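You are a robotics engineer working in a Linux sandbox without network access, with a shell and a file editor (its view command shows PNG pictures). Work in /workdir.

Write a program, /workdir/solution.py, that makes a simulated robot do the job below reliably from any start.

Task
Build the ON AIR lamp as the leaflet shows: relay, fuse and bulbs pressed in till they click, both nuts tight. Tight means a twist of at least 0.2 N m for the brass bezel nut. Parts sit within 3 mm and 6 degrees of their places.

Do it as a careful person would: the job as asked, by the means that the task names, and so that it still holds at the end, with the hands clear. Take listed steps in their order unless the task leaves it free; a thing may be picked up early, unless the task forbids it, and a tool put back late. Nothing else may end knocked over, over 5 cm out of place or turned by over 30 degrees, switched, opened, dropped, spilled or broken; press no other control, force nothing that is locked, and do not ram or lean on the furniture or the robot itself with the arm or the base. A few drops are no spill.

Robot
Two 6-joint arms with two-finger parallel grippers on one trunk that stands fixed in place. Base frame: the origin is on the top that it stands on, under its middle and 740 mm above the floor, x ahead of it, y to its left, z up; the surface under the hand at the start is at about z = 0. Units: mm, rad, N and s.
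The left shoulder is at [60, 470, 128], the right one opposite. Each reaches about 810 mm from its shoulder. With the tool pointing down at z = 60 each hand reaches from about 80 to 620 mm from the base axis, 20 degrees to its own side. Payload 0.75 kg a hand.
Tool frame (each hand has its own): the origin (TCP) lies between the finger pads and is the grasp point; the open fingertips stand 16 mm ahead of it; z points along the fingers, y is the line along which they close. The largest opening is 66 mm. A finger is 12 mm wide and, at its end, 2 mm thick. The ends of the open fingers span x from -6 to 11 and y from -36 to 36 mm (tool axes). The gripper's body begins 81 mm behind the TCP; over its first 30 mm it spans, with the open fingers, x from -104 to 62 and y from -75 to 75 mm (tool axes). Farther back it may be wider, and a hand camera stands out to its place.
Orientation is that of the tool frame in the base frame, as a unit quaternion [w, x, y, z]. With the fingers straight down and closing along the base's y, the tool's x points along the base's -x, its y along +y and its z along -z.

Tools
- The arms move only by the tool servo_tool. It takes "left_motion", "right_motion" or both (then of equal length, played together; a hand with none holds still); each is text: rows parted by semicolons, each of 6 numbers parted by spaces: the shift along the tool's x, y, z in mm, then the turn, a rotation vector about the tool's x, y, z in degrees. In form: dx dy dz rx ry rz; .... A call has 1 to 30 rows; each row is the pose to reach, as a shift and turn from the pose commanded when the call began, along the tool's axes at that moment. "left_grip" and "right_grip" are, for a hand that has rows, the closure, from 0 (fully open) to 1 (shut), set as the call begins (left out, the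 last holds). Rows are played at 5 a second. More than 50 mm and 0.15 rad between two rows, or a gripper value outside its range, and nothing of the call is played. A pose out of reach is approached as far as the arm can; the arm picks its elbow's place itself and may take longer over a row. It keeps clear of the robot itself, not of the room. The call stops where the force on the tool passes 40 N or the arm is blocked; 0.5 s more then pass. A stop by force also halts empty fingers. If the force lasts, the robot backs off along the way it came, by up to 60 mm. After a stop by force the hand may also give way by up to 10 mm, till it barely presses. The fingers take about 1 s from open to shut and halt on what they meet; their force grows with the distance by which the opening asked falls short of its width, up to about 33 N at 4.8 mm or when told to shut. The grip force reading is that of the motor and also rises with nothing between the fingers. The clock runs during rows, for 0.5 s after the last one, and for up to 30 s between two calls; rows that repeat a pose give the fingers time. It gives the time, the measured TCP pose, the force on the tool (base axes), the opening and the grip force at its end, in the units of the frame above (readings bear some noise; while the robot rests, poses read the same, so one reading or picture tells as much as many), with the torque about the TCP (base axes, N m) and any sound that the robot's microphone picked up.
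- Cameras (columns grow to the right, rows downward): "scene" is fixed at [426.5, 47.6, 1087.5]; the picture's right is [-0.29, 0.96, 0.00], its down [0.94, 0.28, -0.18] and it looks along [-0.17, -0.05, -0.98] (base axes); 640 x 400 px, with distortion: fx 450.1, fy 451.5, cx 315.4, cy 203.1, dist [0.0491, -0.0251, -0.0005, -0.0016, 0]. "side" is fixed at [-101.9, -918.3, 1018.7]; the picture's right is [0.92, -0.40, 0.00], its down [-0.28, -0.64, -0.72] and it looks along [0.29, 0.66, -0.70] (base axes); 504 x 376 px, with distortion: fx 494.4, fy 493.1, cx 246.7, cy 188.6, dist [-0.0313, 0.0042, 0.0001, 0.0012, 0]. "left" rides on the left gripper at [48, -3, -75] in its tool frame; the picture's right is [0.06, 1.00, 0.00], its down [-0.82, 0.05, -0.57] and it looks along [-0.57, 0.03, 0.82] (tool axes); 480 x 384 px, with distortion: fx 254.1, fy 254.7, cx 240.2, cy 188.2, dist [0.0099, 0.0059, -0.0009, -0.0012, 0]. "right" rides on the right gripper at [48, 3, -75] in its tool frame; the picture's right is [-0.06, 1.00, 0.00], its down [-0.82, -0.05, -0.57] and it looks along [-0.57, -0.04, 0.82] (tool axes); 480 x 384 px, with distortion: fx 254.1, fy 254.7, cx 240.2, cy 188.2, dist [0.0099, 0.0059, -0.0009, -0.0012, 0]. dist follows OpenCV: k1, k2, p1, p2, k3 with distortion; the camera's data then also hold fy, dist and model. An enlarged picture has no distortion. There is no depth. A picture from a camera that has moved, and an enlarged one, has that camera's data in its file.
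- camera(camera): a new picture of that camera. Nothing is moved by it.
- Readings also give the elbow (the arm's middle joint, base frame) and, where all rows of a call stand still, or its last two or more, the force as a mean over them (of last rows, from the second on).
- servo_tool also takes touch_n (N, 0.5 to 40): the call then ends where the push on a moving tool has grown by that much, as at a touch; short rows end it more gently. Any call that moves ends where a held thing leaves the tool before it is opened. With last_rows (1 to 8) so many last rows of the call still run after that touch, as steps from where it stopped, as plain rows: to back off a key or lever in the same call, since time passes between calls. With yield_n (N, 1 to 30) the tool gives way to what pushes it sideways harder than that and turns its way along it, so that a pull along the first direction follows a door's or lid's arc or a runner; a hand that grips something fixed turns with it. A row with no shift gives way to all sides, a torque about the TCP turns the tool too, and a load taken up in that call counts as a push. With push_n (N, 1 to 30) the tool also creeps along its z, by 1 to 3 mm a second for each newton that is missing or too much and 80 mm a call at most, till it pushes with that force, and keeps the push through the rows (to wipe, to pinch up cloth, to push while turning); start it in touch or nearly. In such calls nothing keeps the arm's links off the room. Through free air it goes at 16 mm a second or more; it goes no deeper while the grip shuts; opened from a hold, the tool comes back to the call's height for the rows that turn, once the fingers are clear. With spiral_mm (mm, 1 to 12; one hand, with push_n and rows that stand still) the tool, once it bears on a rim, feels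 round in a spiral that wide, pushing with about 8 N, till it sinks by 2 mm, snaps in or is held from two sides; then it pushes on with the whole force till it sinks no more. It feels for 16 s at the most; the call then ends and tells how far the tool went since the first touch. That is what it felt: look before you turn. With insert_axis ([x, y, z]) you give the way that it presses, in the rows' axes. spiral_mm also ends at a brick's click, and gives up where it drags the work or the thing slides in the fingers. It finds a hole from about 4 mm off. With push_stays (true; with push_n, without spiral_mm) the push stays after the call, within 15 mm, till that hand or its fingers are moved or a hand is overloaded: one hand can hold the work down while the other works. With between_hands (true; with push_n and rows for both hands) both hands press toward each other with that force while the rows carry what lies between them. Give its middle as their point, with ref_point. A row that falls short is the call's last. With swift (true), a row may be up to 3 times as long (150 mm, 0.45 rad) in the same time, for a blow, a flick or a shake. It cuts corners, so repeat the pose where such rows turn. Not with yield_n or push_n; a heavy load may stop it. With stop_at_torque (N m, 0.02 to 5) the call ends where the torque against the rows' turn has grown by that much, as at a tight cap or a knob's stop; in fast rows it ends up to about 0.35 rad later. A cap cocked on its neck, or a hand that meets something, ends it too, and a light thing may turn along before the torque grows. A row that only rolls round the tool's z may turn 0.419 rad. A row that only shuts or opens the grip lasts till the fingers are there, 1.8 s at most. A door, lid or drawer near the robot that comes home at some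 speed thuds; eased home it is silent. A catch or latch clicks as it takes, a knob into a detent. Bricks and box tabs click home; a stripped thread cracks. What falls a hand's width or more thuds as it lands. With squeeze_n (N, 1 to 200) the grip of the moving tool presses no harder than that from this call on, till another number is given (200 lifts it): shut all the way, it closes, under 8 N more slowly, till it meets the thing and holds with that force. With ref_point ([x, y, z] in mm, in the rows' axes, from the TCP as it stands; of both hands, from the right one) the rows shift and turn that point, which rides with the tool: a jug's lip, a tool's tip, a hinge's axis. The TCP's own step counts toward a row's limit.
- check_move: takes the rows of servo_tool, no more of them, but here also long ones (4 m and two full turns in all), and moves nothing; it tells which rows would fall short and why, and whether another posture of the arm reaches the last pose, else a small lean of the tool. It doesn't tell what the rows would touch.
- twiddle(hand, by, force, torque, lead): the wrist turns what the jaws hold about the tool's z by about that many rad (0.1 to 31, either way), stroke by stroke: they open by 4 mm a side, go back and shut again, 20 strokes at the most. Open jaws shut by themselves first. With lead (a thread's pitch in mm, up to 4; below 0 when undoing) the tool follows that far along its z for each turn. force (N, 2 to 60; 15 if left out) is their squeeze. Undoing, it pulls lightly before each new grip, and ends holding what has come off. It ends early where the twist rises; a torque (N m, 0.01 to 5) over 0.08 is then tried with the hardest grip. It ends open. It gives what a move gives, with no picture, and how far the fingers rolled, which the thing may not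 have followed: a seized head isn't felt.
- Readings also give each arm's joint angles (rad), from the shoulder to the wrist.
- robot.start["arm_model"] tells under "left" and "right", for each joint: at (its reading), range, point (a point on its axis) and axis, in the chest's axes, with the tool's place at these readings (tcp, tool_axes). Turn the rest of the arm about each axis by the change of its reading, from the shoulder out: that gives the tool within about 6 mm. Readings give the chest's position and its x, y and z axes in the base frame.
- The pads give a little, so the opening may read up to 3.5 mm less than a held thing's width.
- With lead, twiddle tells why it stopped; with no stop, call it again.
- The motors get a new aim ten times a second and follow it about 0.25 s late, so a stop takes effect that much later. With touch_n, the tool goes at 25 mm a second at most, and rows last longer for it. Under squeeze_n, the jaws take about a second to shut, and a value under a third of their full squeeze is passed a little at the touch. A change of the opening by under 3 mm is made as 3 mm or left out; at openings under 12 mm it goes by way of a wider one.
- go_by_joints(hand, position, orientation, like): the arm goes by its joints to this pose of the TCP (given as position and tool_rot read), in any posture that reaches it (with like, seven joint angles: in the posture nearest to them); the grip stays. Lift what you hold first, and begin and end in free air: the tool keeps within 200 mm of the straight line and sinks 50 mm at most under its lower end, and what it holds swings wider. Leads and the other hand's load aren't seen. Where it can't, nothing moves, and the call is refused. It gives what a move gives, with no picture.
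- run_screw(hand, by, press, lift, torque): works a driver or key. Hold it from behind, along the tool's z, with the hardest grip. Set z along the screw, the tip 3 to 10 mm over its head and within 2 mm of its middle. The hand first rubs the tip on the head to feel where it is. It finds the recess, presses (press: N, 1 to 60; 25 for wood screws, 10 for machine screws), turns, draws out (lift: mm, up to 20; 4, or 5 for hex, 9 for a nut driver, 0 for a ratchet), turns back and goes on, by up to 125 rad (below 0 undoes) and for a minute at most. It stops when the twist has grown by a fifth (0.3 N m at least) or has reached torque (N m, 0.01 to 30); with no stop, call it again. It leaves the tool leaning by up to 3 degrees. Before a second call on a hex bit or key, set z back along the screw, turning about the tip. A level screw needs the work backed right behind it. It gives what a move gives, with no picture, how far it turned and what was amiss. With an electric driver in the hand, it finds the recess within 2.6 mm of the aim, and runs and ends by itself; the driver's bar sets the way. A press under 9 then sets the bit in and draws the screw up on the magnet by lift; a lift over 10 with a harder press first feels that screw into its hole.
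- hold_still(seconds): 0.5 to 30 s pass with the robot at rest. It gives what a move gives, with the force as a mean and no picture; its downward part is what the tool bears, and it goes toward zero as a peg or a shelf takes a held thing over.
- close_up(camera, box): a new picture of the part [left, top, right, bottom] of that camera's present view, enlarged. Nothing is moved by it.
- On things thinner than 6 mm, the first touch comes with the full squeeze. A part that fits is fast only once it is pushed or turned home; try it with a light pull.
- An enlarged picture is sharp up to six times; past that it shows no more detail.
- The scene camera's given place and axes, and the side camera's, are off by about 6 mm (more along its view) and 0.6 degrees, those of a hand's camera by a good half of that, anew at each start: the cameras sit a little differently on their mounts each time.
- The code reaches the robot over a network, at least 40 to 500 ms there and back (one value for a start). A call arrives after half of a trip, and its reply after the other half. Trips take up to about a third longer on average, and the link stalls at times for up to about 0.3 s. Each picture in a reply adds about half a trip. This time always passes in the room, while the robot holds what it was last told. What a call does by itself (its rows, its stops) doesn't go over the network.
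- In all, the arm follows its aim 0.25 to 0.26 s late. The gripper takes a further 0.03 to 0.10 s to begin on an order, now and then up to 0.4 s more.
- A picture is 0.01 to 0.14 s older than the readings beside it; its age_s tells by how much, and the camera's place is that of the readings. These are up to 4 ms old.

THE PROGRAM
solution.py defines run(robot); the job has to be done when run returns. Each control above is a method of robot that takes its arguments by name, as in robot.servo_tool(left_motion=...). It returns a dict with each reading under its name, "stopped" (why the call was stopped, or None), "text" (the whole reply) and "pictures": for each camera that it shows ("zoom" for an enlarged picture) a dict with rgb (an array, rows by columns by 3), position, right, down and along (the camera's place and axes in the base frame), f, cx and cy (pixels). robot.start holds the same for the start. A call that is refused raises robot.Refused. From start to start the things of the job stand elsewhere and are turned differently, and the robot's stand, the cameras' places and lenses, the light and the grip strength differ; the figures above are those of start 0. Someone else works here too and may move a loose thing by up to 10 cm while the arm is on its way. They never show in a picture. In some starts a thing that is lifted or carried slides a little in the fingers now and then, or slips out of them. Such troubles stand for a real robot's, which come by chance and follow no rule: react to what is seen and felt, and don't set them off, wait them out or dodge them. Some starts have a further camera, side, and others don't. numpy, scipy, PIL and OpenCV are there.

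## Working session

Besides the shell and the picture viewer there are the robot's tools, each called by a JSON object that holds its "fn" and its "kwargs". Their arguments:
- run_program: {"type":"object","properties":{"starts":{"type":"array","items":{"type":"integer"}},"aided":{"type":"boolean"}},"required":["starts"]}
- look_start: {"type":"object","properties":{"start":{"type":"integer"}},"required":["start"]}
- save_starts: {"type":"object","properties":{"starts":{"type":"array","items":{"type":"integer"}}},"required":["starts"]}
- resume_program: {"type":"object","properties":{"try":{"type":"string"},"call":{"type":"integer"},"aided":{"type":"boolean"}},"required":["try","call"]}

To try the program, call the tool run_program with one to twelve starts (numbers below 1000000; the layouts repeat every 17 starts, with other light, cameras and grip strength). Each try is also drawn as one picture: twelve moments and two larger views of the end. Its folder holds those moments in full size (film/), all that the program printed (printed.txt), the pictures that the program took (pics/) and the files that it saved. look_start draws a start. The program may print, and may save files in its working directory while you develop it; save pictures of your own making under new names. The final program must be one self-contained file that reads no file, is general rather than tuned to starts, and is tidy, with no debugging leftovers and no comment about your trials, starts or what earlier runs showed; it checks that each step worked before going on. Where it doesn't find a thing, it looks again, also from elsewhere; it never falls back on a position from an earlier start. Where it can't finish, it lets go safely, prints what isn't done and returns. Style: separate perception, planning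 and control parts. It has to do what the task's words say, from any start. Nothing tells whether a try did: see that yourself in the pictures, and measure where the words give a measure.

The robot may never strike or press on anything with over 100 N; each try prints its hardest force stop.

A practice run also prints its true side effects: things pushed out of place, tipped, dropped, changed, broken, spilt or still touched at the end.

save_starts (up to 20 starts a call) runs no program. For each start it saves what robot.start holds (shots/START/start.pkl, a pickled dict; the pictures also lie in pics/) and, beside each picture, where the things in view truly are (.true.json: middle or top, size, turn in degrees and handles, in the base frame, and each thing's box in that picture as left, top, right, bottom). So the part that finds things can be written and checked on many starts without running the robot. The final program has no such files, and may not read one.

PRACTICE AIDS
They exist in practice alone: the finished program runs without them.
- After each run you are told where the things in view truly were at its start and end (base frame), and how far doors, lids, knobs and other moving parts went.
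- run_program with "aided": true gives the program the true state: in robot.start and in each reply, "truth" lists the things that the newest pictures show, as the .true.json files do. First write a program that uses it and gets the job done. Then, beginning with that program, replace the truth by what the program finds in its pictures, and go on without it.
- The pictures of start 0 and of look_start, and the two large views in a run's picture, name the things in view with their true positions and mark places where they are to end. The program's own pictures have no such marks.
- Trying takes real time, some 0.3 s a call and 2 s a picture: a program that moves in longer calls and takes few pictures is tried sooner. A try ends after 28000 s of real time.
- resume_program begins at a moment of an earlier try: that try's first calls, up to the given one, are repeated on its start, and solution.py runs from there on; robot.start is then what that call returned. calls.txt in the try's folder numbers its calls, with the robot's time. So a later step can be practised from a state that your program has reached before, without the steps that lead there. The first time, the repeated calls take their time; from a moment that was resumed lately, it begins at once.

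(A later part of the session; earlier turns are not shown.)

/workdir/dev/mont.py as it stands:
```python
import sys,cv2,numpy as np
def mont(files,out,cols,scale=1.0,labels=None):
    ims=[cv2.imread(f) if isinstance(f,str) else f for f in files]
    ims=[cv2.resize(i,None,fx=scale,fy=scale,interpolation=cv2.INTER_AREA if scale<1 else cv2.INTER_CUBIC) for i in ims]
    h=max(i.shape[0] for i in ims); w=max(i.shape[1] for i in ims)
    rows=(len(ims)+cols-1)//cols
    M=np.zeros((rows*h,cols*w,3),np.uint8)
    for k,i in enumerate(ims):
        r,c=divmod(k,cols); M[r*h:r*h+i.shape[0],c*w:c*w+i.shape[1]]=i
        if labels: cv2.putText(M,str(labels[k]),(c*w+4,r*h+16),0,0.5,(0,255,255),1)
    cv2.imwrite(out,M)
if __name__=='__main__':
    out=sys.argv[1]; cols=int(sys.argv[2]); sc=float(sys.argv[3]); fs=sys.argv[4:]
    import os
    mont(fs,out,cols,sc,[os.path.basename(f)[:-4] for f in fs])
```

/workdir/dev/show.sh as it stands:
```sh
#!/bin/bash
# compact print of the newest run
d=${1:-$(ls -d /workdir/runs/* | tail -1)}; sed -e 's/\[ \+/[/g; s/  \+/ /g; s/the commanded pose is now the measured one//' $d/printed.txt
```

```bash
cd /workdir && cat src/j_job.py src/z_dev.py src/h_bench.py
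```

```text
# ======================================================================================
# The job.
# ======================================================================================

TRIES = 7


class Job:
    """The leaflet's steps in their order; after a setback it looks again and goes on."""

    def __init__(self, robot):
        self.rig = Rig(robot)
        self.bench = Bench(self.rig)
        self.worker = Worker(self.bench)
        self.open_seats = [list(step) for step in STEPS]
        self.stale = True

    def attempt(self, action, *arguments):
        """Tells whether an action worked; if not, the hands are made free and the bench will be surveyed anew."""
        try:
            action(*arguments)
            return True
        except (Setback, np.linalg.LinAlgError) as trouble:
            print(f"Setback: {trouble}.")
        self.stale = True
        for _ in range(3):
            try:
                self.worker.recover()
                break
            except Setback as trouble:
                print(f"While freeing the hand: {trouble}.")
        return False

    def look_around(self):
        if self.stale:
            self.bench.survey()
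            self.stale = False

    def prepare(self):
        for arm in self.rig.arms:
            self.rig.resume(arm)
        self.look_around()
        for arm in self.rig.arms:
            if len(arm.calibration.sightings) < 4:
                self.bench.calibrate(arm)

    def choose(self, seat, step):
        """The part for a seat. Like parts go to like seats in their order along the lamp."""
        self.look_around()
        for thing in self.bench.things:
            if thing.seat is seat:
                return thing
        if not self.bench.loose(seat):
            self.bench.survey()
        if not self.bench.loose(seat):
            self.bench.search(seat)
        parts = sorted(self.bench.loose(seat), key=lambda part: part.middle[1])
        if not parts:
            raise Setback(f"no {seat} is in sight")
        rank = sum(other.kind is seat.kind and other.letter == seat.letter and other.T[1, 3] < seat.T[1, 3]
                   for other in step)
        return min(parts, key=lambda part: (part.failures, abs(parts.index(part) - rank)))

    def fill(self, seat, step):
        part, self.rig.subject = self.choose(seat, step), seat
        print("SEAT", seat, seat.T[:2, 3], "t=%.0f" % self.rig.reply["time_s"])  # DEV
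        if not part.seat:
            part.failures += 1
            self.worker.bring(part, seat)
            self.worker.insert(seat)
        self.worker.secure(part, seat)

    def complete(self, step):
        """Fills the seats of one step; tells whether all are filled."""
        failures = {seat: 0 for seat in step}
        while step:
            dev_checkpoint(self)  # DEV
            seat = min(step, key=lambda seat: failures[seat] // 2)
            if failures[seat] >= TRIES:
                return False
            if self.attempt(self.fill, seat, step):
                step.remove(seat)
            else:
                failures[seat] += 1
        return True

    def withdraw(self):
        for arm in self.rig.arms:
            self.bench.park(arm)

    def run(self):
        if any(self.attempt(self.prepare) for _ in range(3)):
            all(self.complete(step) for step in self.open_seats)
        any(self.attempt(self.withdraw) for _ in range(3))
        missing = [str(seat) for step in self.open_seats for seat in step]
        print("Not done: " + ", ".join(missing) + "." if missing else "The lamp is built.")


def run(robot):
    Job(robot).run()
DEVSTATE = dict(n=0, save=True)  # DEV
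def dev_note(*a):  # DEV
    print("     ", *[np.round(x, 2) if isinstance(x, (float, np.ndarray)) else x for x in a])  # DEV
def dev_things(bench):  # DEV
    print("   survey:", " ".join(f"{t.letter or t.kind.name[:2]}{t.middle[:2].round().astype(int)}".replace(" ", ",") for t in bench.things[1:] if not t.fitted))  # DEV
def dev_look(bench, arm, view, camera, fit):  # DEV
    e = difference(camera @ inverse(arm.calibration.seat()), arm.tool)  # DEV
    DEVSTATE["look"] = "cal %.1f/%.2f(%.2f,%d)" % (np.linalg.norm(e[:3]), np.linalg.norm(e[3:]), fit.support, fit.count)  # DEV
    if len(arm.calibration.sightings) < 8: print("      ", DEVSTATE["look"], end="")  # DEV
def dev_plan(part, leg):  # DEV
    take, put, last = leg  # DEV
    print(f"   plan {part}: {take.arm.name} lean {take.hold.lean}{'B' if put.tool[2, 0] < 0 else 'A'} w{take.hold.width} gap {take.gap} G{to_vector(inverse(take.hold.G))[:3].round(1)} cost {take.cost:.1f}+{take.hold.cost:.1f}+{put.cost:.1f}", "" if last else f"stopover {put.T[:3, 3].round()}")  # DEV
def dev_fit(label, before, found, score, views, screens, axes=np.eye(4)):  # DEV
    d = axes[:3, :3].T @ (found.middle - before.middle); r = axes[:3, :3].T @ (np.degrees(np.cross(before.T[:3, 2], found.T[:3, 2])) if not found.kind.period else difference(found.T, before.T)[3:])  # DEV
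    DEVSTATE["n"] += 1  # DEV
    print(f"      #{DEVSTATE['n']} {label} {found} score {score:.2f} moved {d.round(1)} {r.round(1)} {DEVSTATE.get('look')}".replace("  ", " "))  # DEV
    ims = []  # DEV
    if score > 0.72: return  # DEV
    import pickle, copy; vs = [copy.copy(v) for v in views]  # DEV
    for v in vs: v.tone = None; v._maps = {}; v.screens = [(t.shape.corners, t.T) for t in v.screens]  # DEV
    pickle.dump((label, found.kind.name, found.letter, before.T, found.T, vs, axes), open(f"fit{DEVSTATE['n']:03d}.pkl", "wb"))  # DEV
    for v in views:  # DEV
        big = found.kind not in PARTS; k = 1.2 if big else 3  # DEV
        im = cv2.resize(v.rgb, None, fx=k, fy=k, interpolation=cv2.INTER_CUBIC)[:, :, ::-1].copy()  # DEV
        for u, w in (Trace(*entries(v, v.T, [found], v.screens + screens)[0], spacing=3).pixels + 0.5) * k - 0.5:  # DEV
            cv2.circle(im, (int(round(u * 16)), int(round(w * 16))), 12, (255, 0, 255), -1, cv2.LINE_AA, 4)  # DEV
        if not big:  # DEV
            u, w = np.clip(v.project(found.middle)[0], 0, v.size).astype(int) * k  # DEV
            im = cv2.copyMakeBorder(im, 240, 240, 240, 240, 0)[w:w + 480, u:u + 480]  # DEV
        ims.append(im)  # DEV
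    for j, im in enumerate(ims): cv2.imwrite(f"fit{DEVSTATE['n']:03d}{'abcd'[j]}.jpg", im)  # DEV
def dev_checkpoint(job):  # DEV
    n = getattr(job.rig.robot, "n", None)  # DEV
    if isinstance(n, int):  # DEV
        import pickle  # DEV
        pickle.dump(dict(n=n, arms=job.rig.arms, clicked=[sum(STEPS, []).index(s) for s in job.rig.clicked if s], scene=job.bench.scene, stale=job.stale, arm=job.worker.arm and job.worker.arm.name, misses=job.bench.misses, heaps=[h.corners[0] for h in job.bench.heaps], alarms=job.bench.alarms, things=[(t.kind.name, t.T, t.letter, t.fitted, t.failures, t.seat and sum(STEPS, []).index(t.seat)) for t in job.bench.things], seats=[[STEPS[k].index(s) for s in step] for k, step in enumerate(job.open_seats)]), open(f"ck{n:04d}.pkl", "wb"))  # DEV
        print("ck", n, end=" ")  # DEV


# ======================================================================================
# Perception, part 3: keeping track of the things on the bench.
# ======================================================================================

AREA = np.array([[-160, -520], [320, 520]])
# Where each hand's camera looks to learn the arm: x, y toward its own side, distance, turn and lean.
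SURVEY_LOOKS = ((40, 110, 230, 0, 0), (150, 260, 230, -70, 0), (20, 100, 190, 80, 0), (0, 40, 190, 20, -35),
                (160, 280, 210, 30, -20), (100, 60, 210, -100, 10), (10, 110, 180, -30, 25), (0, 120, 170, 160, 0))


class Bench:
    """What the program knows of the things, and the looks by which it learns it."""

    def __init__(self, rig):
        self.rig, self.scene, self.heaps, self.misses, self.alarms = rig, None, [], [], []
        self.things = [Thing(BOARD, np.eye(4)), Thing(BASE, np.eye(4)), Thing(GRID, shift(110, 0, MAT_TOP)),
                       Thing(BEZEL, shift(RAILS[0][0], 0, MAT_TOP + 8))]

    def loose(self, seat):
        """The known parts that would suit a seat."""
        return [thing for thing in self.things
                if thing.kind is seat.kind and thing.letter == seat.letter and not thing.seat]

    def others(self, part):
        return [thing for thing in self.things if thing is not part]

    def carrier(self, seat):
        return next(thing for thing in self.things if thing.kind is seat.carrier)

    def place_of(self, seat):
        return self.carrier(seat).T @ seat.T

    def space(self, without=None):
        return Space(self.rig.arms, self.others(without), self.heaps)

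    def travel(self, arm, q, grasp=None):
        """Takes the arm to these joint angles on a free way."""
        way = self.space(grasp and grasp.part).way(arm, q, grasp and grasp.held)
        if way is None:
            raise Setback("there is no free way for the arm")
        self.rig.swing(arm, way)

    def open_hand(self, arm):
        """Opens the fingers as far as there is room, to clear the camera's view."""
        space = self.space()
        for width in np.arange(WIDEST, arm.width + 3, -8):
            if space.free(arm.tool, mitten(width), 3):
                return self.rig.grip(arm, width)

    def park(self, arm):
        """Takes the arm to its own side, out of the fixed camera's view and the other arm's way."""
        q = arm.chain.solve(shift(260, 560 * arm.side, 220) @ DOWN)
        if np.abs(q - arm.q).max() > 0.05:
            if self.scene is None:
                self.rig.swing(arm, [q])
            else:
                self.travel(arm, q)

    def employ(self, arm):
        for other in self.rig.arms:
            if other is not arm:
                self.park(other)

    def survey(self):
        """Finds the lamp, and every part that is not fitted yet, with the fixed camera."""
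        for arm in self.rig.arms:
            self.park(arm)
        whole = View(self.rig.picture("scene"), self.scene)
        if self.scene is None:
            whole.T = inverse(find_board(whole, self.things)) @ whole.given
        points = [(x, y, 15) for x in range(*AREA[:, 0], 30) for y in range(*AREA[:, 1], 30)]
        tiles = [View(self.rig.picture("scene", box), whole.T) for box in tile_boxes(whole, np.array(points), 3)]
        if self.scene is None:
            self.place_cameras(whole, tiles)
        plan = Plan(tiles, *AREA)
        for view in tiles:
            view.level = plan.level
        self.heaps = find_heaps(whole)
        self.follow_frames(whole, tiles)
        self.things = [thing for thing in self.things if thing.seat or thing.kind not in PARTS
                       or still_there(thing, tiles, near(self.things[:4], thing.middle))]
        self.things += find_parts(plan, self.things, self.unlikely)
        dev_things(self)  # DEV

    def unlikely(self, point):
        """Whether a place lies on a heap, or close looks have twice found nothing there."""
        return sum(np.linalg.norm((point - miss)[:2]) < 10 for miss in self.misses) > 1 \
            or any(heap.clearance(np.array([[*point[:2], 40]]))[0] < -18 for heap in self.heaps)

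    def place_cameras(self, whole, tiles):
        """Ties the fixed camera, and through it the robot, to the board."""
        pivot = (90, 0, 20)
        camera, _ = fit_camera(tiles, whole.T, self.things, (), [10, 10, 10, 1, 1, 1], (12, 8, 5, 4), pivot)
        camera, fit = fit_camera(tiles, camera, self.things[:2], self.things[2:], [5, 5, 5, 0.5, 0.5, 0.5], (4, 3, 2),
                                 pivot)
        if fit.support < 0.5:
            raise Setback("the lamp's base is not in sight")
        self.scene = camera
        for view in tiles + [whole]:
            view.T = camera
        base = camera @ inverse(whole.given)
        for arm in self.rig.arms:
            arm.calibration.base = level(base)

    def follow_frames(self, whole, tiles):
        """Finds the lamp by its topmost frame, and the frames that are still loose."""
        frames = self.things[1:4]
        top = [thing for thing in frames if thing.fitted][-1]
        for thing in [top] + [thing for thing in frames if not thing.fitted]:
            screens = [other for other in self.others(thing) if other.kind is LENS and other.fitted
                       or other.kind not in PARTS and not (other.fitted and thing.fitted)]
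            found, support = find_frame(thing, whole, tiles, screens)
            motion = found.T @ inverse(thing.T)
            dev_note("frame", thing, support, to_vector(inverse(thing.T) @ found.T))  # DEV
            if thing is not top:
                thing.T = found.T
            elif support > 0.6 and top.displacement(level(motion)) > 3:
                self.move_lamp(level(motion))

    def move_lamp(self, motion):
        if self.things[1].displacement(motion) > 2.4: dev_note("LAMP MOVED", to_vector(motion))  # DEV
        for thing in self.things:
            if thing.fitted or thing.seat:
                thing.T = motion @ thing.T

    def search(self, seat):
        """Looks over the table with the hands' cameras until a part for this seat is found."""
        self.misses = []
        for arm in self.rig.arms:
            self.employ(arm)
            for y, x in itertools.product((60, 220, 380), (-110, 40, 190)):
                if not self.loose(seat):
                    point = np.array([x, y * arm.side, MAT_TOP])
                    way = self.space().way_to_view(arm, point, 270, view_cost(arm, [], 0, 45))
                    if way:
                        self.rig.swing(arm, way)
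                        self.open_hand(arm)
                        plan = Plan([self.look(arm)], point[:2] - 170, point[:2] + 170)
                        self.things += find_parts(plan, self.things, self.unlikely)

    def look(self, arm, grasp=None, learn=True):
        """A view from the hand's camera. What it shows of the board and the base refines the arm's calibration."""
        self.rig.call("hold_still", seconds=0.5)
        calibration = arm.calibration
        view = View(self.rig.picture(arm.name), calibration.camera(arm.q))
        riding = [Thing(fingers(round(arm.width), 1.5), np.eye(4))] + ([grasp.held] if grasp else [])
        doubt = calibration.doubt(arm.q)
        marks = self.things[:4 if doubt[1] > 0.4 else 2]

        def screens(camera):
            tool = camera @ inverse(calibration.seat())
            return [thing.at(tool @ thing.T) for thing in riding] + [
                thing for thing in self.others(grasp and grasp.part) if thing not in marks]
        DEVSTATE["look"] = ""  # DEV
        if learn:
            if len(calibration.sightings) > 5:
                self.watch_lamp(view, screens(view.T))
            camera, fit = locate_hand_camera(view, doubt, marks, screens)
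            dev_look(self, arm, view, camera, fit)  # DEV
            if fit.support > (0.42 if len(calibration.sightings) < 8 else 0.7) and fit.count > 60:
                calibration.add(arm.q, camera, 4 * fit.covariance)
        view.T = calibration.camera(arm.q)
        view.screens = [riding[0].at(arm.tool)]
        return view

    def watch_things(self, view, part, held=()):
        """Raises a setback, once for each place, where a view shows that a loose thing other than this part moved."""
        for thing in near(self.others(part)[1:], view.T[:3, 3], 260):
            if not (thing.fitted or thing.seat or any(np.linalg.norm(thing.middle - at) < 8 for at in self.alarms)):
                screens = view.screens + list(held) + [other for other in self.others(part)[1:] if other is not thing]
                if has_left(thing, view, screens):
                    self.alarms.append(thing.middle)
                    raise Setback(f"the {thing} has been moved")

    def move_by_stud(self, seat, point):
        """The lamp was drawn by a nut's stud to this point; it turned about the other stud."""
        here, other = self.place_of(seat)[:3, 3], apply(self.things[1].T, -seat.T[:3, 3])
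        self.move_lamp(shift(*point[:2]) @ turn(z=heading(point - other) - heading(here - other)) @ shift(*-here[:2]))

    def watch_lamp(self, view, screens):
        """The lamp stands loose on the mat; follows it where a view shows clearly that it has slid."""
        base = self.things[1]
        found, fit = measure_frame(base, view, screens, False)
        if fit.count > 80 and fit.support < 0.9:
            found, fit = measure_frame(base, view, screens, True)
        if base.displacement(level(found.T @ inverse(base.T))) > 1.5:
            found, fit = fit_thing(found, [view], screens, (1.5, 1.5, 1.5, 0.3, 0.3, 0.5))
        motion = level(found.T) @ inverse(level(base.T))
        certain = 4 * np.sqrt(fit.covariance[0, 0] + fit.covariance[1, 1] + 9 * fit.covariance[5, 5])
        if fit.count > 80 and fit.support > 0.75 and base.displacement(motion) > max(2.5, certain):
            self.move_lamp(motion)

    def calibrate(self, arm):
        """Learns where the arm truly is, from views of the board in different postures."""
        for x, y, distance, yaw, lean in SURVEY_LOOKS:
            seat = arm.calibration.seat()
            camera = turn(z=yaw * arm.side) @ turn(y=lean) @ DOWN @ pose(rotation=seat[:3, :3])
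            tool = shift(*((x, y * arm.side, 20) - distance * camera[:3, 2])) @ camera @ inverse(seat)
            tool[2, 3] = max(tool[2, 3], 130)
            q, _ = posture(arm, tool)
            if q is not None:
                self.rig.swing(arm, [q])
                self.look(arm)
        self.park(arm)
        if len(arm.calibration.sightings) < 4:
            raise Setback(f"the {arm.name} hand's camera does not find the board")

    def view_of(self, arm, part, earlier, slant=0, leeway=45):
        """A view of a part from close by, from another direction than the earlier views."""
        way = self.space().way_to_view(arm, part.middle, 165 if part.kind in PARTS else 230,
                                       view_cost(arm, earlier, slant, leeway))
        if way is None:
            raise Setback(f"the {part} cannot be looked at")
        self.rig.swing(arm, way)
        self.open_hand(arm)
        view = self.look(arm)
        self.watch_things(view, part)
        return view

    def examine(self, arm, part):
        """Measures where a loose part lies, from two sides; gives the views."""
        views, screens = [], near(self.others(part), part.middle, 70 if part.kind in PARTS else 250)
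        for _ in range(2):
            views.append(self.view_of(arm, part, views))
        found, score = measure_loose(part, views, screens)
        if 0.15 < score < 0.6:
            third = self.view_of(arm, part, views)
            for pair in [[view, third] for view in views]:
                found, score, views = max((found, score, views), (*measure_loose(part, pair, screens), pair),
                                          key=lambda option: option[1])
        dev_fit("examine", part, found, score, views, screens)  # DEV
        if score < 0.55:
            if part.kind in PARTS:
                self.misses.append(part.middle)
                self.things.remove(part)
            raise Setback(f"the {part} is not where it was seen")
        part.T = found.T
        return views

    def in_hand(self, grasp, learn=True):
        """Measures anew how a part sits in the fingers; gives the view."""
        arm = grasp.arm
        view = self.look(arm, grasp, learn)
        if arm.width < 0.5 * grasp.hold.width:
            raise Setback(f"the {grasp.part} has slipped out of the fingers")
        found, score = measure_held(grasp.placed, arm.tool, view)
        dev_fit("in hand", grasp.placed, found, score, [view], [], arm.tool)  # DEV
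        if score < 0.4:
            raise Setback(f"the {grasp.part} is not in the fingers as it was taken")
        grasp.held = found.at(inverse(arm.tool) @ found.T)
        return view

    def on_stud(self, arm, nut, seat):
        """Measures where a nut stands between the open fingers; the lamp has come along with it."""
        view, screens = self.look(arm, learn=False), near(self.others(nut)[2:], nut.middle)
        options = [fit_thing(nut, [view], screens, (reach, reach, 0.5, 0.3, 0.3, 0.3), reach > 2) for reach in (1.5, 4.0)]
        found, fit = max(options, key=lambda option: option[1].support + 0.05 * (option is options[0]))
        dev_fit("on stud", nut, found, judge(found, fit, view, screens), [view], screens)  # DEV
        if judge(found, fit, view, screens) < 0.45:
            raise Setback("the nut is not between the fingers")
        self.move_by_stud(seat, found.T[:3, 3])
        nut.T = shift(*found.T[:3, 3])

    def sight_seat(self, seat, view, part):
        """Where one view shows a seat to be; the part is in the picture as given."""
        carrier = self.carrier(seat)
        screens = [part] + [thing for thing in self.things if thing.fitted and thing is not carrier]
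        found, fit = measure_frame(carrier, view, screens, False)
        if fit.count > 40 and fit.support < 0.75:
            found, fit = measure_frame(carrier, view, screens, True)
            if fit.support < 0.45:
                raise Setback("the lamp is not where it was")
        goal = level(found.T @ inverse(carrier.T)) @ self.place_of(seat)
        dev_note("seat", goal[:2, 3] - self.place_of(seat)[:2, 3], fit.support, fit.count)  # DEV
        return goal

    def inspect(self, arm, part, seat):
        """How high a part that was let go stands over its seat, by slanting views."""
        views = []
        for _ in range(2):
            views.append(self.view_of(arm, part, views, 45, 15))
            goal = self.sight_seat(seat, views[-1], part)
            expected = part.at(nearest_alike(part, goal, part.T))
            screens = near(self.others(part), part.middle, 70 if part.kind in PARTS else 250)
            found, score = measure_seated(expected, views, screens, seat.entry)
            dev_fit("inspect", expected, found, score, views, screens)  # DEV
            if score > 0.6:
                break
        if score < 0.45:
            part.seat = None
            raise Setback(f"the {part} is not in its seat")
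        part.T = found.T
        base = part.shape.corners[0]
        return float((apply(found.T, base) - apply(expected.T, base))[:, 2].max())
```

```bash
cd /workdir && cat src/g_plan.py
```

```text
# ======================================================================================
# Planning, part 1: the hand, the room around it, and ways through that room.
# ======================================================================================

WIDEST, FINGERTIP, PAD_MIDDLE = 66.0, 16.3, 2.0
DOWN = turn(y=180)
# Sections of a finger: z, from x to x, thickness.
FINGER = ((FINGERTIP, -3, 8, 2.8), (0, -6, 12.5, 8.7), (-16, -8, 18, 13.3), (-46, -12, 28, 22), (-82, -15, 28, 22))
PALM = (Shape().block((-18, 30), (-76, 76), (-108, -79)).block((25, 64), (-26, 26), (-112, -69))
        .block((-124, -30), (-26, 26), (-146, -96)).block((-38, 38), (-42, 42), (-235, -108)))
LEAFLET = Shape().solid([(x, y, z) for y in (-218, 218) for x, z in ((257, 0), (407, 262), (430, 0))])


@functools.lru_cache(None)
def fingers(opening, grown=0.0):
    """Both fingers at an opening, as a kind of thing in the tool frame."""
    shape = Shape()
    for side in (1, -1):
        shape.solid([(x, side * (opening / 2 + y), z + grown) for z, x0, x1, thickness in FINGER
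                     for x in (x0 - grown, x1 + grown) for y in (-grown, thickness + grown)])
    return Kind("fingers", shape, 1, 0.0)


@functools.lru_cache(None)
def mitten(opening, end=FINGERTIP):
    """The fingers, as far as this z, together with the room between them."""
    corners = np.vstack(fingers(opening).shape.corners)
    return Shape().solid(corners[corners[:, 2] <= end])


class Room:
    """Obstacles, given as (shape, pose) pairs."""

    def __init__(self, placed):
        self.planes, bounds = [], []
        for shape, T in placed:
            for corners, planes in zip(shape.corners, shape.planes):
                normals = planes[:, :3] @ T[:3, :3].T
                self.planes.append((normals.T, planes[:, 3] - normals @ T[:3, 3]))
                bounds.append([apply(T, corners).min(0), apply(T, corners).max(0)])
        self.low, self.high = np.array(bounds).transpose(1, 0, 2)
        self.points = np.vstack([apply(T, shape.cloud) for shape, T in placed])

    def clearance(self, shape, T, enough=10.0):
        """The least distance between a shape at this pose and the obstacles, if it is under enough."""
        points, least = apply(T, shape.cloud), enough
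        low, high = points.min(0) - enough, points.max(0) + enough
        close = np.flatnonzero(((self.low < high) & (self.high > low)).all(1))
        for k in close:
            inside = points[((points > self.low[k] - enough) & (points < self.high[k] + enough)).all(1)]
            if len(inside):
                least = min(least, (inside @ self.planes[k][0] + self.planes[k][1]).max(1).min())
        if len(close) and least > 0:
            inside = self.points[((self.points > low) & (self.points < high)).all(1)]
            if len(inside):
                least = min(least, shape.clearance(apply(inverse(T), inside)).min())
        return least


GROUND = Room([(FLOOR, np.eye(4))])


def posture(arm, T):
    """The joint angles for a tool pose and a cost for how awkward they are; infinite if out of reach."""
    q = arm.calibration.joints(T)
    if q is None or (np.abs(q - arm.chain.limits.mean(1)) > np.diff(arm.chain.limits)[:, 0] / 2 - 0.07).any():
        return None, np.inf
    stretch = np.linalg.norm(T[:3, 3] - arm.chain.lengths[2] * T[:3, 2] - arm.shoulder)
    roll, bend, twist = np.degrees(np.abs(q[3:]))
    if stretch > 588 or bend < 14 or roll > 140:
        return None, np.inf
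    return q, (max(stretch - 500, 0) / 90) ** 2 + (max(35 - bend, 0) / 25) ** 2 + 0.3 * (roll / 90) ** 2 \
        + 0.2 * (twist / 170) ** 4


class Space:
    """Where the hands may go among these things and heaps of cloth."""

    def __init__(self, arms, things, heaps):
        self.arms, self.things, self.heaps = arms, things, heaps
        self.cloth = [Room([(heap, np.eye(4))]) for heap in heaps]
        robot = Shape().lathe([(60, 0), (60, 900)], arms[0].calibration.base[:2, 3], sides=12)
        for arm in arms:
            robot.lathe([(108, 0), (108, 210)], arm.shoulder[:2], sides=16)
        self.room = Room([(thing.shape, thing.T) for thing in things] + [(LEAFLET, np.eye(4)), (robot, np.eye(4))])

    def hand_cost(self, T, opening):
        """A cost for the nearness of the palm and the fingers' roots to things, and for brushing cloth."""
        roots = self.room.clearance(mitten(round(opening), -16), T, 7)
        palm = min(self.room.clearance(PALM, T, 16), GROUND.clearance(PALM, T, 16))
        brush = sum(12 - room.clearance(shape, T, 12) for room in self.cloth
                    for shape in (PALM, fingers(round(opening)).shape))
        return np.inf if palm < 5 or roots < 1.5 else (16 - palm) / 25 + (7 - roots) / 8 + brush / 14

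    def clearance(self, T, jaws, enough, held=None):
        """How far the palm, these jaws and a part held in the tool frame keep off everything, if under enough."""
        bodies = [(jaws, T), (PALM, T)] + ([(held.shape, T @ held.T)] if held else [])
        return min(room.clearance(shape, at, enough) for shape, at in bodies for room in [GROUND, self.room] + self.cloth)

    def free(self, T, jaws, margin, held=None):
        return self.clearance(T, jaws, max(margin, 0.0), held) >= margin

    def raised(self, arm, T, height):
        """Joint angles with the tool that much higher, and drawn in or out as far as its reach needs."""
        inward = unit((arm.shoulder - T[:3, 3]) * (1, 1, 0))
        for pull in (0, 15, 30, -30, 60, -60, 100):
            q, _ = posture(arm, shift(*(height * UP + pull * inward)) @ T)
            if q is not None:
                return [q]
        return []

    def way(self, arm, q, held=None):
        """Joint angles through which the arm gets to q without touching anything, or None."""
        start, goal, jaws = arm.tool, arm.calibration.tool(q), mitten(round(arm.width))
        least = [self.clearance(T, jaws, 14, held) - 1.5 for T in (start, goal)]

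        def clear(stops, wanted):
            def margin(T):
                return min(wanted, *(max(m, 0.25 * np.linalg.norm((T - end)[:3, 3]) + min(m, 0))
                                     for m, end in zip(least, (start, goal))))
            return all(self.free(T, jaws, margin(T), held)
                       for a, b in zip(stops, stops[1:]) for T in poses_between(arm, a, b))
        lifts = [[self.raised(arm, T, max(z - T[2, 3], 0)) for T in (start, goal)] for z in (110, 150, 200, 260)]
        for wanted in (12.0, 6.0, 2.0) if least[1] > -2 else ():
            for way in [[]] + [up + down for up, down in lifts]:
                if clear([arm.q] + way + [q], wanted):
                    return way + [q]
            roots = [[[end]] + [[end] + lift[k] for lift in lifts[:2] if lift[k] and clear([end] + lift[k], wanted)]
                     for k, end in enumerate((arm.q, q))]
            way = detour(arm, roots, functools.partial(clear, wanted=wanted))
            if way:
                return way[1:]
        return None

    def way_to_view(self, arm, target, distance, cost_of_view):
        """The way to joint angles at which the hand's camera looks at a point, or None.

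        cost_of_view takes the camera's pose and the joint angles.
        """
        seat, options = arm.calibration.seat(), []
        for yaw, lean, farther in itertools.product(range(0, 360, 20), (-35, -15, 0, 15), (0, 50)):
            camera = turn(z=yaw) @ turn(y=180 + lean) @ pose(rotation=seat[:3, :3])
            camera[:3, 3] = target - (distance + farther) * camera[:3, 2]
            q, cost = posture(arm, camera @ inverse(seat))
            if q is not None:
                line = target - np.outer((20, 40, 60, 80), camera[:3, 2])
                veiled = sum(np.maximum(15 - heap.clearance(line), 0).sum() for heap in self.heaps)
                options.append((cost + cost_of_view(camera, q) + veiled / 12 + farther / 20, q, camera))
        rim = ring(8, 0, sides=4) + target
        screens = [(thing.shape, inverse(thing.T)) for thing in self.things if not near([thing], target, 1)]
        stops = (q for _, q, camera in sorted(options, key=lambda option: option[0])
                 if not any(shape.hides(apply(T, camera[:3, 3]), apply(T, rim)).sum() > 2 for shape, T in screens)
                 and self.free(camera @ inverse(seat), mitten(WIDEST), 12))
        return next(filter(None, (self.way(arm, q) for q in itertools.islice(stops, 5))), None)


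def view_cost(arm, earlier, slant, leeway):
    """A cost for camera poses: near this slant, well apart from earlier views, and not far for the arm."""
    def cost(camera, q):
        apart = min([angle_between(camera[:3, 2], view.T[:3, 2]) for view in earlier] + [50])
        return (50 - apart) / 10 + ((angle_between(camera[:3, 2], -UP) - slant) / leeway) ** 2 \
            + 0.15 * np.abs(q - arm.q).sum()
    return cost


def sweep(a, b):
    """About how far the hand sweeps as the joints turn from a to b."""
    return np.abs(b - a) @ (500, 500, 400, 200, 200, 120)


def poses_between(arm, a, b):
    """Tool poses, about a finger's width apart, as the joints turn evenly from a to b."""
    count = int(sweep(a, b) / 30) + 1
    return (arm.calibration.tool(a + (b - a) * k / count) for k in range(1, count + 1))


def detour(arm, trees, clear):
    """Grows two trees of clear paths toward postures drawn in the open until they meet; gives that path, or None."""
    random, (a, b) = np.random.default_rng(0), (tree[-1][-1] for tree in trees)
    for spread in np.linspace(0.4, 1.6, 150):
        T = arm.calibration.tool(a + random.random() * (b - a) + spread * random.normal(
            (0, -0.15, -0.1, 0, 0.15, 0), (0.3, 0.2, 0.25, 0.4, 0.3, 0.6)))
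        q, cost = posture(arm, T)
        if cost < 1.5 and 110 < T[2, 3] < 330 and T[2, 2] < -0.35:
            paths = [min(tree, key=lambda path: sweep(path[-1], q)) + [q] for tree in trees]
            grown = [clear(path[-2:]) for path in paths]
            if all(grown):
                return paths[0] + paths[1][-2::-1]
            for tree, path in itertools.compress(zip(trees, paths), grown):
                tree.append(path)
    return None


# ======================================================================================
# Planning, part 2: how to hold a part, and in which legs to bring it to its place.
# ======================================================================================

class Hold:
    """A way to hold a part: the tool's pose in the part's frame, and the width between the pads."""

    def __init__(self, G, width, lean, cost):
        self.G, self.width, self.lean, self.cost = G, width, lean, cost


def side_holds(width, spins, half, low, high, floor, heights, leans, centre=0.0):
    """Holds on two opposite faces, or lines, that span +- half across the part and low to high along it.

    The fingertips stay above floor. Each inner list is one hold at ever smaller depths in the fingers.
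    """
    face = np.array(list(itertools.product(np.linspace(-1, 1, 13) * min(half, 12), [0], np.linspace(low, high, 21))))
    tips = [(x, 0, FINGERTIP) for x in FINGER[0][1:3]]
    for spin, height, lean, flip in itertools.product(spins, heights, leans, (0, 180)):
        depths, middle = [], PAD_MIDDLE if lean or half else 0.0
        for depth in (0, 4, 7, 9, 10.5, 12, 13.5, 15):
            G = shift(z=height) @ turn(y=180 + lean) @ turn(z=flip) @ shift(-middle, 0, -depth)
            x, _, z = apply(inverse(G), face).T
            touch = np.c_[x, z][(z < FINGERTIP - 0.5) & (z > -8) & (np.abs(x - PAD_MIDDLE) < 5 + 0.2 * (FINGERTIP - z))]
            spread = np.sqrt(touch.var(0).sum()) if len(touch) > 3 else 0.0
            if apply(G, tips)[:, 2].min() >= floor and spread > 1.2:
                depths.append(Hold(shift(y=centre) @ turn(z=spin) @ G, width, lean, 2.5 / spread + 0.02 * depth))
        yield sorted(depths, key=lambda hold: hold.cost)


def rescue_holds(length, *plugs):
    """Holds on the two ends, or across the plug, of a part that lies too close to something for any other."""
    for spin, side in itertools.product((0, 90), (90, -90)):
        yield [Hold(shift(z=length / 2) @ turn(z=spin) @ turn(x=side) @ shift(-PAD_MIDDLE, 0, -depth), length, 180, 2.5)
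               for depth in (9, 10.5, 12, 13.5)]
    for (spin, width), flip in itertools.product(zip((90, 0), plugs), (0, 180)):
        G = shift(z=-0.5) @ turn(z=spin) @ turn(y=270) @ turn(z=flip)
        yield [Hold(G @ shift(-PAD_MIDDLE, 0, -depth), width, 180, 3.0) for depth in (10.5, 12, 13.5)]


PIN_LEANS = (0, 20, 35, 45, 55, 65, 90, 115, 140)
HOLDS = {BULB: [*side_holds(18.1, [0], 0, 21, 31, 10, (24, 26.5, 29), PIN_LEANS), *rescue_holds(38.7, 9.2)],
         FUSE: [*side_holds(14.1, [0], 0, 9.5, 27.5, 10.5, (17, 20, 23), PIN_LEANS), *rescue_holds(28.8, 8.5)],
         RELAY: [*side_holds(21.6, [0], 8, 9.5, 34.5, 11, (22, 26), PIN_LEANS),
                 *side_holds(16.6, [90], 10.5, 9.5, 34.5, 11, (22, 26), PIN_LEANS), *rescue_holds(34.8, 9.4, 13.8)],
         NUT: [*side_holds(25.2, [0], 0, 4.5, 12.5, 2.4, (8.5,), (0, 20, 35, 50)),
               *side_holds(25.2, [0], 0, 4.5, 12.5, -9, (8.5,), (70, 90, 130, 150))],
         LENS: [*side_holds(41.6, [90, 270], 18, 10, 20.5, 10.6, (16,), (0, 12, 25)),
                *side_holds(37.2, [0, 180], 20, 10, 20.5, 10.6, (16,), (0, 12, 25))],
         GRID: [*side_holds(58, [90, 270], 146, 0, 40, 12, (30,), (0, 12, 25))],
         BEZEL: [*side_holds(58, [90, 270], 172, 0, 8, 0.5, (4.5,), (0, 12, 25), centre=4.0)]}


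def alike(part, T):
    """The poses in which a part looks just as it does at T."""
    if not part.kind.period:
        level = np.cross(UP, T[:3, 2])
        T = frame(T[:3, 3], T[:3, 2], level if np.linalg.norm(level) > 0.1 else (0, 1, 0))
    period = 360.0 if part.letter in ("A", "R") else part.kind.period or 15.0
    return [T @ SPINS[int(spin)] for spin in np.arange(0, 360, period)]


def nearest_alike(part, T, other):
    """Of the poses in which a part looks as it does at T, the one that is turned most like another pose."""
    return min(alike(part, T), key=lambda option: np.abs(option - other)[:3, :3].sum())


SPINS = {spin: turn(z=spin) for spin in range(0, 360, 15)}


class Stance:
    """An arm with a hold on a part that is at a pose."""

    def __init__(self, arm, hold, T, gap, cost):
        self.arm, self.hold, self.T, self.gap, self.cost = arm, hold, T, gap, cost

    @property
    def tool(self):
        return self.T @ self.hold.G

    @property
    def manner(self):
        return self.arm.name, self.hold.width, round(self.hold.lean / 25)

    @property
    def opening(self):
        return min(self.hold.width + 2 * self.gap, WIDEST)


class Planner(Space):
    """Plans for one part among the other things."""

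    def __init__(self, arms, things, heaps, part):
        super().__init__(arms, [thing for thing in things if thing is not part], heaps)
        self.part = part

    def stance(self, arm, hold, poses, gaps):
        """The best stance with this hold on the part at one of these poses, or None."""
        options, closed = [], fingers(round(hold.width)).shape
        for T in poses:
            tool = T @ hold.G
            tilt, slope = np.degrees([np.arccos(np.clip(-tool[2, 2], -1, 1)), np.arcsin(min(abs(tool[2, 1]), 1))])
            if tilt < 68 and slope < 33 and GROUND.clearance(closed, tool, 2) > 0.7:
                options.append((posture(arm, tool)[1] + 0.5 * (tilt / 62) ** 4 + (slope / 18) ** 2, T, tool))
        best, bound = None, np.inf
        for cost, T, tool in sorted(options, key=lambda option: option[0]):
            if not cost < bound or self.room.clearance(closed, tool, 1) < 0.3:
                continue
            for gap, toll in [(gap, toll) for gap, toll in gaps if cost + toll < bound]:
                shape = fingers(round(min(hold.width + 2 * gap, WIDEST))).shape
                clearance = min(self.room.clearance(shape, shift(*lift * way_out(tool)) @ tool, 3) for lift in (0, 8))
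                if clearance > min(0.3 * gap, 1.5) and GROUND.clearance(shape, tool, 2) > 0.5:
                    total = cost + toll + 0.1 * (3 - clearance) + self.hand_cost(tool, hold.width + 2 * gap)
                    if total < bound and posture(arm, shift(z=26) @ tool)[0] is not None:
                        best, bound = Stance(arm, hold, T, gap, total), total
                    if total < np.inf:
                        break
        return best

    def take(self, arm, hold, T):
        return self.stance(arm, hold, alike(self.part, T), ((7, 0.0), (4, 0.15), (2.5, 0.7), (1.5, 2.0)))

    def put(self, arm, hold, T):
        return self.stance(arm, hold, alike(self.part, T), ((7, 0.0), (4, 0.1), (2.5, 0.3)))

    def upright(self, point, tip, opening, at_work):
        """An arm, the one at work if that will do, and its pose straight down with a tip of the tool at a point."""
        options = []
        for arm, yaw in itertools.product(self.arms, range(0, 360, 15)):
            tool = shift(*point) @ turn(z=yaw) @ DOWN @ shift(*-np.asarray(tip))
            q, cost = posture(arm, tool)
            if q is not None and self.free(tool, fingers(opening).shape, 1.0):
                options.append((cost + 0.7 * (arm is not at_work) + 0.1 * abs(q[5] - arm.q[5]), arm, tool))
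        return min(options, key=lambda option: option[0])[1:] if options else None

    def takes(self, T):
        """For each kind of hold, the best stance in which the part can be taken at T; the best first."""
        found, arms = [], [arm for arm in self.arms if np.linalg.norm(T[:3, 3] - arm.shoulder) < 760]
        for arm, depths in itertools.product(arms, HOLDS[self.part.kind]):
            stances = filter(None, (self.take(arm, hold, T) for hold in depths))
            best = next(stances, None)
            if best:
                others = itertools.islice(stances, 2 if best.gap < 7 else 0)
                found.append(min([best, *others], key=lambda take: take.cost + take.hold.cost))
                found[-1].cost += 0.7 * self.part.tried.count(found[-1].manner)
        return sorted(found, key=lambda take: take.cost + take.hold.cost)

    def leg(self, takes, put, bound=np.inf):
        """The best (cost, take, put) under a bound; put(take) gives the stance at the goal."""
        best = (bound, None, None)
        for take in takes:
            if take.cost + take.hold.cost >= best[0]:
                break
            end = put(take)
            if end and take.cost + take.hold.cost + end.cost < best[0]:
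                best = (take.cost + take.hold.cost + end.cost, take, end)
        return best

    def stopovers(self, first, goal, shunned=()):
        """For the handiest free spots well off the shunned points, the poses in which an arm may lay the part down."""
        part, spots, plot, yaws = self.part, [], self.part.shape, [0]
        if part.kind in PARTS:
            radius = np.linalg.norm(part.shape.cloud - (0, 0, part.kind.middle), axis=1).max()
            plot, yaws = Shape().lathe([(radius, 1), (radius, 20)], sides=8), range(0, 360, 30)

        def strain(arm, point, easy=430):
            return (max(np.linalg.norm((point - arm.shoulder)[:2]) - easy, 0) / 100) ** 2
        for x, y in itertools.product((-125, -30, 20, 75, 110, 145), range(-360, 361, 30)):
            spot = np.array([x, y, ground((x, y))])
            if all(room.clearance(plot, shift(*spot) @ shift(z=0.5), 14) >= 14 for room in [self.room] + self.cloth) \
                    and all(plot.clearance(np.array([point - spot]))[0] > 60 for point in shunned):
                onward = min(strain(arm, spot) + strain(arm, goal[:3, 3], 520) for arm in self.arms)
                spots.append((strain(first, spot) + onward + np.linalg.norm(spot - part.middle) / 1000
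                              + 0.5 * (spot[2] == 0), tuple(spot)))
        tilt = angle_between(part.T[:3, 2], UP)
        rests = [rest for rest in part.kind.rests if tilt - 105 < angle_between(rest[0][:3, 2], UP) < 100]
        drop = 4.0 if tilt > 135 else 0.0  # The fingers reach past a part that was taken on its head.
        for _, spot in sorted(spots)[:6]:
            yield [shift(*spot) @ shift(z=height + drop) @ turn(z=yaw) @ rest @ shift(z=-part.kind.middle)
                   for rest, height, odds in rests if odds == rests[0][2]
                   for yaw in yaws if part.kind.period or not yaw or abs(rest[2, 2]) < 0.5]

    def aside(self, shunned):
        """A leg, as (take, put), that lays the part down well off these points; or None."""
        takes = self.takes(self.part.T)[:12]
        for poses in self.stopovers(takes[0].arm, self.part.T, shunned) if takes else ():
            legs = [self.leg(takes, lambda take: self.put(take.arm, take.hold, T)) for T in poses]
            _, take, put = min(legs, key=lambda leg: leg[0])
            if take:
                return take, put
        return None

    def plan(self, goal):
        """The next leg toward the goal as (take, put, whether that is the goal), or None."""
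        ends = {}

        def put(take):
            key = (take.arm, take.hold)
            if key not in ends:
                fits = take.hold.lean <= (50 if self.part.kind is NUT else 70)
                ends[key] = self.put(take.arm, take.hold, goal) if fits else None
            return ends[key]
        takes = self.takes(self.part.T)
        cost, take, end = self.leg(takes, put)
        best, fallback = (cost, take, end, True), None
        for poses in self.stopovers(takes[0].arm, goal) if takes and cost > 5 and self.part.kind in PARTS else ():
            for T in poses:
                first = self.leg(takes[:12], lambda take: self.put(take.arm, take.hold, T), best[0] - 2)
                if first[1]:
                    fallback = fallback or first
                    second = self.leg(self.takes(T), put, best[0] - first[0] - 1)
                    if second[1]:
                        best = (first[0] + second[0] + 1, first[1], first[2], False)
                    if best[0] < 6:
                        break
            if not best[3]:
                break
        if not best[1] and fallback:
            best = fallback + (False,)
        self.cost = best[0]  # DEV
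        return best[1:] if best[1] else None


def way_out(tool):
    """The direction nearest to straight up in which the open fingers slide off a part."""
    return unit(UP - tool[2, 1] * tool[:3, 1])
```

```bash
cd /workdir && bash dev/show.sh runs/033_start39 | grep -n -B14 -A22 "steps farther" | cut -c1-220; grep -n "Refused\|refused" runs/033_start39/calls.txt | head
```

```text
111- #34 examine bulb score 0.87 moved [-0.2 -0.1 0. ] [-0.1 -0.7 1.5] cal 0.4/0.14(0.96,201)
112- plan bulb: right lean 45A w18.1 gap 7 G[-16.7 0. 30.7] cost 0.4+1.1+0.7 
113- #35 hover bulb score 0.54 moved [-0. -0.1 0.1] [0.1 0.7 -0.5] cal 0.4/0.12(0.99,266)
114- grasp off [-0.23 0.45 0.15] closed 16.2 18.1
115- #36 in hand bulb score 0.91 moved [-0. 0. 0.1] [0. 0.3 0. ] cal 0.2/0.13(0.97,278)
116- #37 in hand bulb score 0.82 moved [0. 0. -0.] [0. -0.1 0. ] cal 0.5/0.12(0.99,133)
117- seat [-0.1 0.17] 0.98 236
118- lined up 0.4 4 sunk -0.85 [-0.18 0.95] [-1.6 -5.2 3.9]
119- push 7 [-0.27 1. 8.76] [1.8 7.8 8.6]
120- push 12 [-0.73 -2.09 1.17] [2. 7.5 6.4]
121- push 12 [-0.78 -1.77 0.59] [-1.2 2.1 14.4]
122- [748 servo_tool] heard: snap 
123- push 18 [-0.61 -1.16 -0.21] [0.7 5.7 17.2]
124- inserted [-0.61 -1.16 -0.21] 0.43 [0.7 5.7 17.2]
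125:Setback: servo_tool was refused: row 1 steps farther than a row can; nothing moved.
126-ck 382 frame base 0.84 [-0.23 -0.12 0.29 -0.09 0.38 0.02]
127- frame grid 1.0 [-0. -0.05 0.03 -0. -0. 0. ]
128- frame bezel 0.99 [-0.02 -0.09 -0.36 -0.12 -0.11 0.02]
129- survey: gr[91,33] be[203,,-1] R[,-9,318] I[254,385] A[-89,221] N[-110,-116] O[,-36,-359] nu[,244,-269] nu[,158,-403] bu[122,337] bu[,135,-298]
130-SEAT bulb [0. -120.] t=764
131- #38 examine bulb score 0.81 moved [0.2 1.3 -0.3] [0.7 -0.1 -1.1] cal 0.3/0.05(0.99,210)
132- plan bulb: left lean 45A w18.1 gap 7 G[-16.7 0. 29.2] cost 1.4+1.0+0.3 
133- #39 hover bulb score 0.86 moved [-0.1 -0.1 -0.3] [0.1 -0. 0.2] cal 0.4/0.05(0.98,187)
134- grasp off [-0.36 0.6 -0.2 ] closed 16.4 18.1
135- #40 in hand bulb score 0.90 moved [-0.3 0.1 -0.1] [-0. 0.5 -0. ] cal 0.4/0.11(0.99,185)
136- #41 in hand bulb score 0.90 moved [0.2 -0.1 0. ] [0. -0.4 0. ] cal 0.5/0.09(0.99,114)
137- seat [0.05 -0.4 ] 0.97 187
138- lined up 0.41 5 sunk -0.59 [0.67 -0.23] [-1.2 8.9 4.4]
139- push 7 [-0.63 0.51 5.06] [0.5 -4.7 4.3]
140- push 12 [-0.73 0.09 1.67] [1.4 1.9 9.7]
141- [832 servo_tool] heard: snap 
142- push 18 [-0.56 -0.26 0.31] [0.4 -7.5 19.9]
143- inserted [-0.56 -0.26 0.31] 0.15 [0.4 -7.5 19.9]
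144- seat [-0.08 0.04] 0.95 267
145- #42 inspect bulb score 0.93 moved [0.1 -0.1 0.5] [-0.1 -0.1 0. ] cal 0.3/0.14(0.95,262)
146- height 0.48 
147-ck 436 SEAT bulb [0. 120.] t=846
```

```bash
cd /workdir && bash dev/show.sh runs/033_start34 | grep -n -B14 -A30 "lined up 1.28" | cut -c1-220; cat dev/show.sh; cat dev/sum.sh
```

```text
42- [377 servo_tool] heard: snap 
43- push 18 [-0.68 -0.32 -0.3 ] [2.4 3.4 16.9]
44- inserted [-0.68 -0.32 -0.3 ] 1.1 [2.4 3.4 16.9]
45- seat [-0.01 0.06] 0.99 302
46- #14 inspect fuse score 0.71 moved [0. 0. 0.4] [0.2 -0. 0. ] cal 0.4/0.16(0.97,283)
47- height 0.44 
48-ck 181 SEAT bulb [0. -24.] t=389
49- #15 examine bulb score 0.86 moved [-0. 0.1 -0.2] [-0.6 -0.4 0.3] cal 0.6/0.04(0.98,125)
50- plan bulb: left lean 55B w18.1 gap 7 G[25.8 0. 27.1] cost 0.4+1.2+1.2 
51- #16 hover bulb score 0.89 moved [-0. -0. 0.] [-0.1 -0.1 -0.1] cal 0.4/0.16(1.00,160)
52- grasp off [-0.35 -0.27 0.66] closed 16.2 18.1
53- #17 in hand bulb score 0.95 moved [0.2 -0. 0.2] [0.1 -0. -0.1] cal 0.3/0.08(0.97,40)
54- #18 in hand bulb score 0.73 moved [0.2 -0. 0.1] [0. -0.4 -0. ] cal 0.6/0.03(0.92,299)
55- seat [0.11 -0.24] 0.93 421
56: lined up 1.28 12 sunk -2.09 [-0.82 -0.46] [-1.1 3.7 5.8]
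57- push 7 [-0.89 -0.39 10.14] [-0.6 -3.2 7.4]
58- push 12 [-0.96 0.19 10.09] [0. 2.7 13.3]
59- [488 servo_tool] the left tool went since the first touch: [-0.6, 1.0, -4.0] 
60- resume True [-0.06 -0.09 0.08]
61- push 12 [-1.67 -1.13 5.92] [0.3 -2.6 14.4]
62- push 18 [-1.96 0.12 4.51] [-0.4 0.5 18.9]
63- push 24 [-1.77 -0.16 3.48] [-0.3 -1.8 24.2]
64- push 30 [-2.29 1.8 -1.71] [-0.7 2.2 29.4]
65- [497 hold_still] [('left', array([79., 32., 96., -81., 28., 101.]), array([-0. , 2.9, 1.8, 1.7, -0.5, -0.6]))]
66- #19 in hand bulb score 0.24 moved [-3.8 -0.1 -1.2] [0.1 -5.6 -0.2] 
67- inserted [-2.39 1.98 -2.2 ] 0.82 [-1.2 2.1 30. ]
68- seat [0.21 -0.07] 0.97 344
69- #20 inspect bulb score 0.29 moved [0. 0. 0.2] [0.2 0. 0. ] cal 0.3/0.12(0.97,334)
70- seat [-0.04 -0.04] 0.96 460
71- #21 inspect bulb score 0.35 moved [0.1 0. 2.7] [0. -0.2 0. ] cal 0.5/0.12(0.98,398)
72-Setback: the bulb is not in its seat.
73-ck 244 frame base 0.95 [-0.11 -0.03 0.92 0.14 0.67 -0.04]
74- frame grid 1.0 [0.01 -0.06 -0.04 -0.07 -0. 0.01]
75- frame bezel 0.98 [0.02 -0.04 -0.04 -0.04 0.03 0. ]
76- survey: gr[110,,,0] be[203,,,0] A[,-3,353] I[110,292] R[-107,,189] O[,,,4,-286] N[,-96,-116] nu[,111,-377] nu[,232,-267] bu[,216,-323] bu[,187,-233] bu[243,380] bu[,88,444] bu[-18,,-6]
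77-SEAT bulb [0. -24.] t=532
78- #22 examine bulb score 0.88 moved [-0.4 0.9 0. ] [4.1 3.7 -10.4] cal 0.6/0.11(0.84,403)
79- plan bulb: right lean 55B w18.1 gap 7 G[21.7 0. 27.3] cost 0.3+1.1+0.6 
80- #23 hover bulb score 0.86 moved [-0.2 -0.2 0.1] [-0. -0. 0.] cal 0.8/0.23(1.00,229)
81- grasp off [0.61 -0.05 0.02] closed 16.2 18.1
82- #24 in hand bulb score 0.83 moved [0.3 0. 0.1] [0. 0.5 -0. ] cal 0.2/0.24(0.99,129)
83- #25 in hand bulb score 0.73 moved [-0.1 0.1 -0.1] [0. 0.4 -0. ] cal 0.4/0.15(0.90,225)
84- seat [0.27 0.07] 0.95 324
85- lined up 0.19 0 sunk 0.01 [-0.15 0.53] [-3.1 -5. 9.3]
86- push 7 [-0.72 0.05 3.11] [1.8 3.1 2.5]
#!/bin/bash
# compact print of the newest run
d=${1:-$(ls -d /workdir/runs/* | tail -1)}; sed -e 's/\[ \+/[/g; s/  \+/ /g; s/the commanded pose is now the measured one//' $d/printed.txt
#!/bin/bash
for d in /workdir/runs/$1_*; do echo "== ${d##*/}"; bash /workdir/dev/show.sh $d | grep -E "Setback|LAMP|left the tool|limit|While|real|Not done|built|no click|tight|Trace|Error|pressed|crack|thud" | sed 's/stopped in row//; s/servo_tool//; s/(the readings are from after the stop)//; s/Setback: /S: /' | cut -c1-150 | uniq -c | sed 's/^ *1 //'; done
```

```bash
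cd /workdir && ls runs/033_start34 | head -60; grep -n "" runs/033_start39/calls.txt | sed -n 372,388p | cut -c1-330; python dev/mont.py view/m.png 4 1 runs/033_start34/fit019a.jpg runs/033_start34/fit020a.jpg runs/033_start34/fit021a.jpg runs/033_start34/fit021b.jpg
```

```text
calls.txt
ck0075.pkl
ck0144.pkl
ck0181.pkl
ck0244.pkl
ck0291.pkl
ck0337.pkl
ck0400.pkl
ck0438.pkl
ck0501.pkl
ck0549.pkl
ck0585.pkl
ck0625.pkl
ck0665.pkl
ck0705.pkl
ck0739.pkl
ck0773.pkl
ck0796.pkl
ck0943.pkl
film
film.png
fit011.pkl
fit011a.jpg
fit014.pkl
fit014a.jpg
fit019.pkl
fit019a.jpg
fit020.pkl
fit020a.jpg
fit021.pkl
fit021a.jpg
fit021b.jpg
fit077.pkl
fit077a.jpg
fit081.pkl
fit081a.jpg
fit082.pkl
fit082a.jpg
fit083.pkl
fit083a.jpg
fit089.pkl
fit089a.jpg
pics
printed.txt
solution.py
372:372 738.2 s servo_tool
373:373 739.1 s servo_tool
374:374 740.8 s servo_tool
375:375 742.5 s servo_tool
376:376 744.2 s servo_tool
377:377 745.9 s servo_tool
378:378 747.6 s servo_tool
379:379 748.9 s hold_still
380:380 750.4 s servo_tool
381:381 752.5 s servo_tool
382:382 759.3 s servo_tool
383:383 764.0 s servo_tool
384:384 764.2 s camera
385:385 764.5 s close_up
386:386 764.7 s close_up
387:387 765.0 s close_up
388:388 765.3 s close_up
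```

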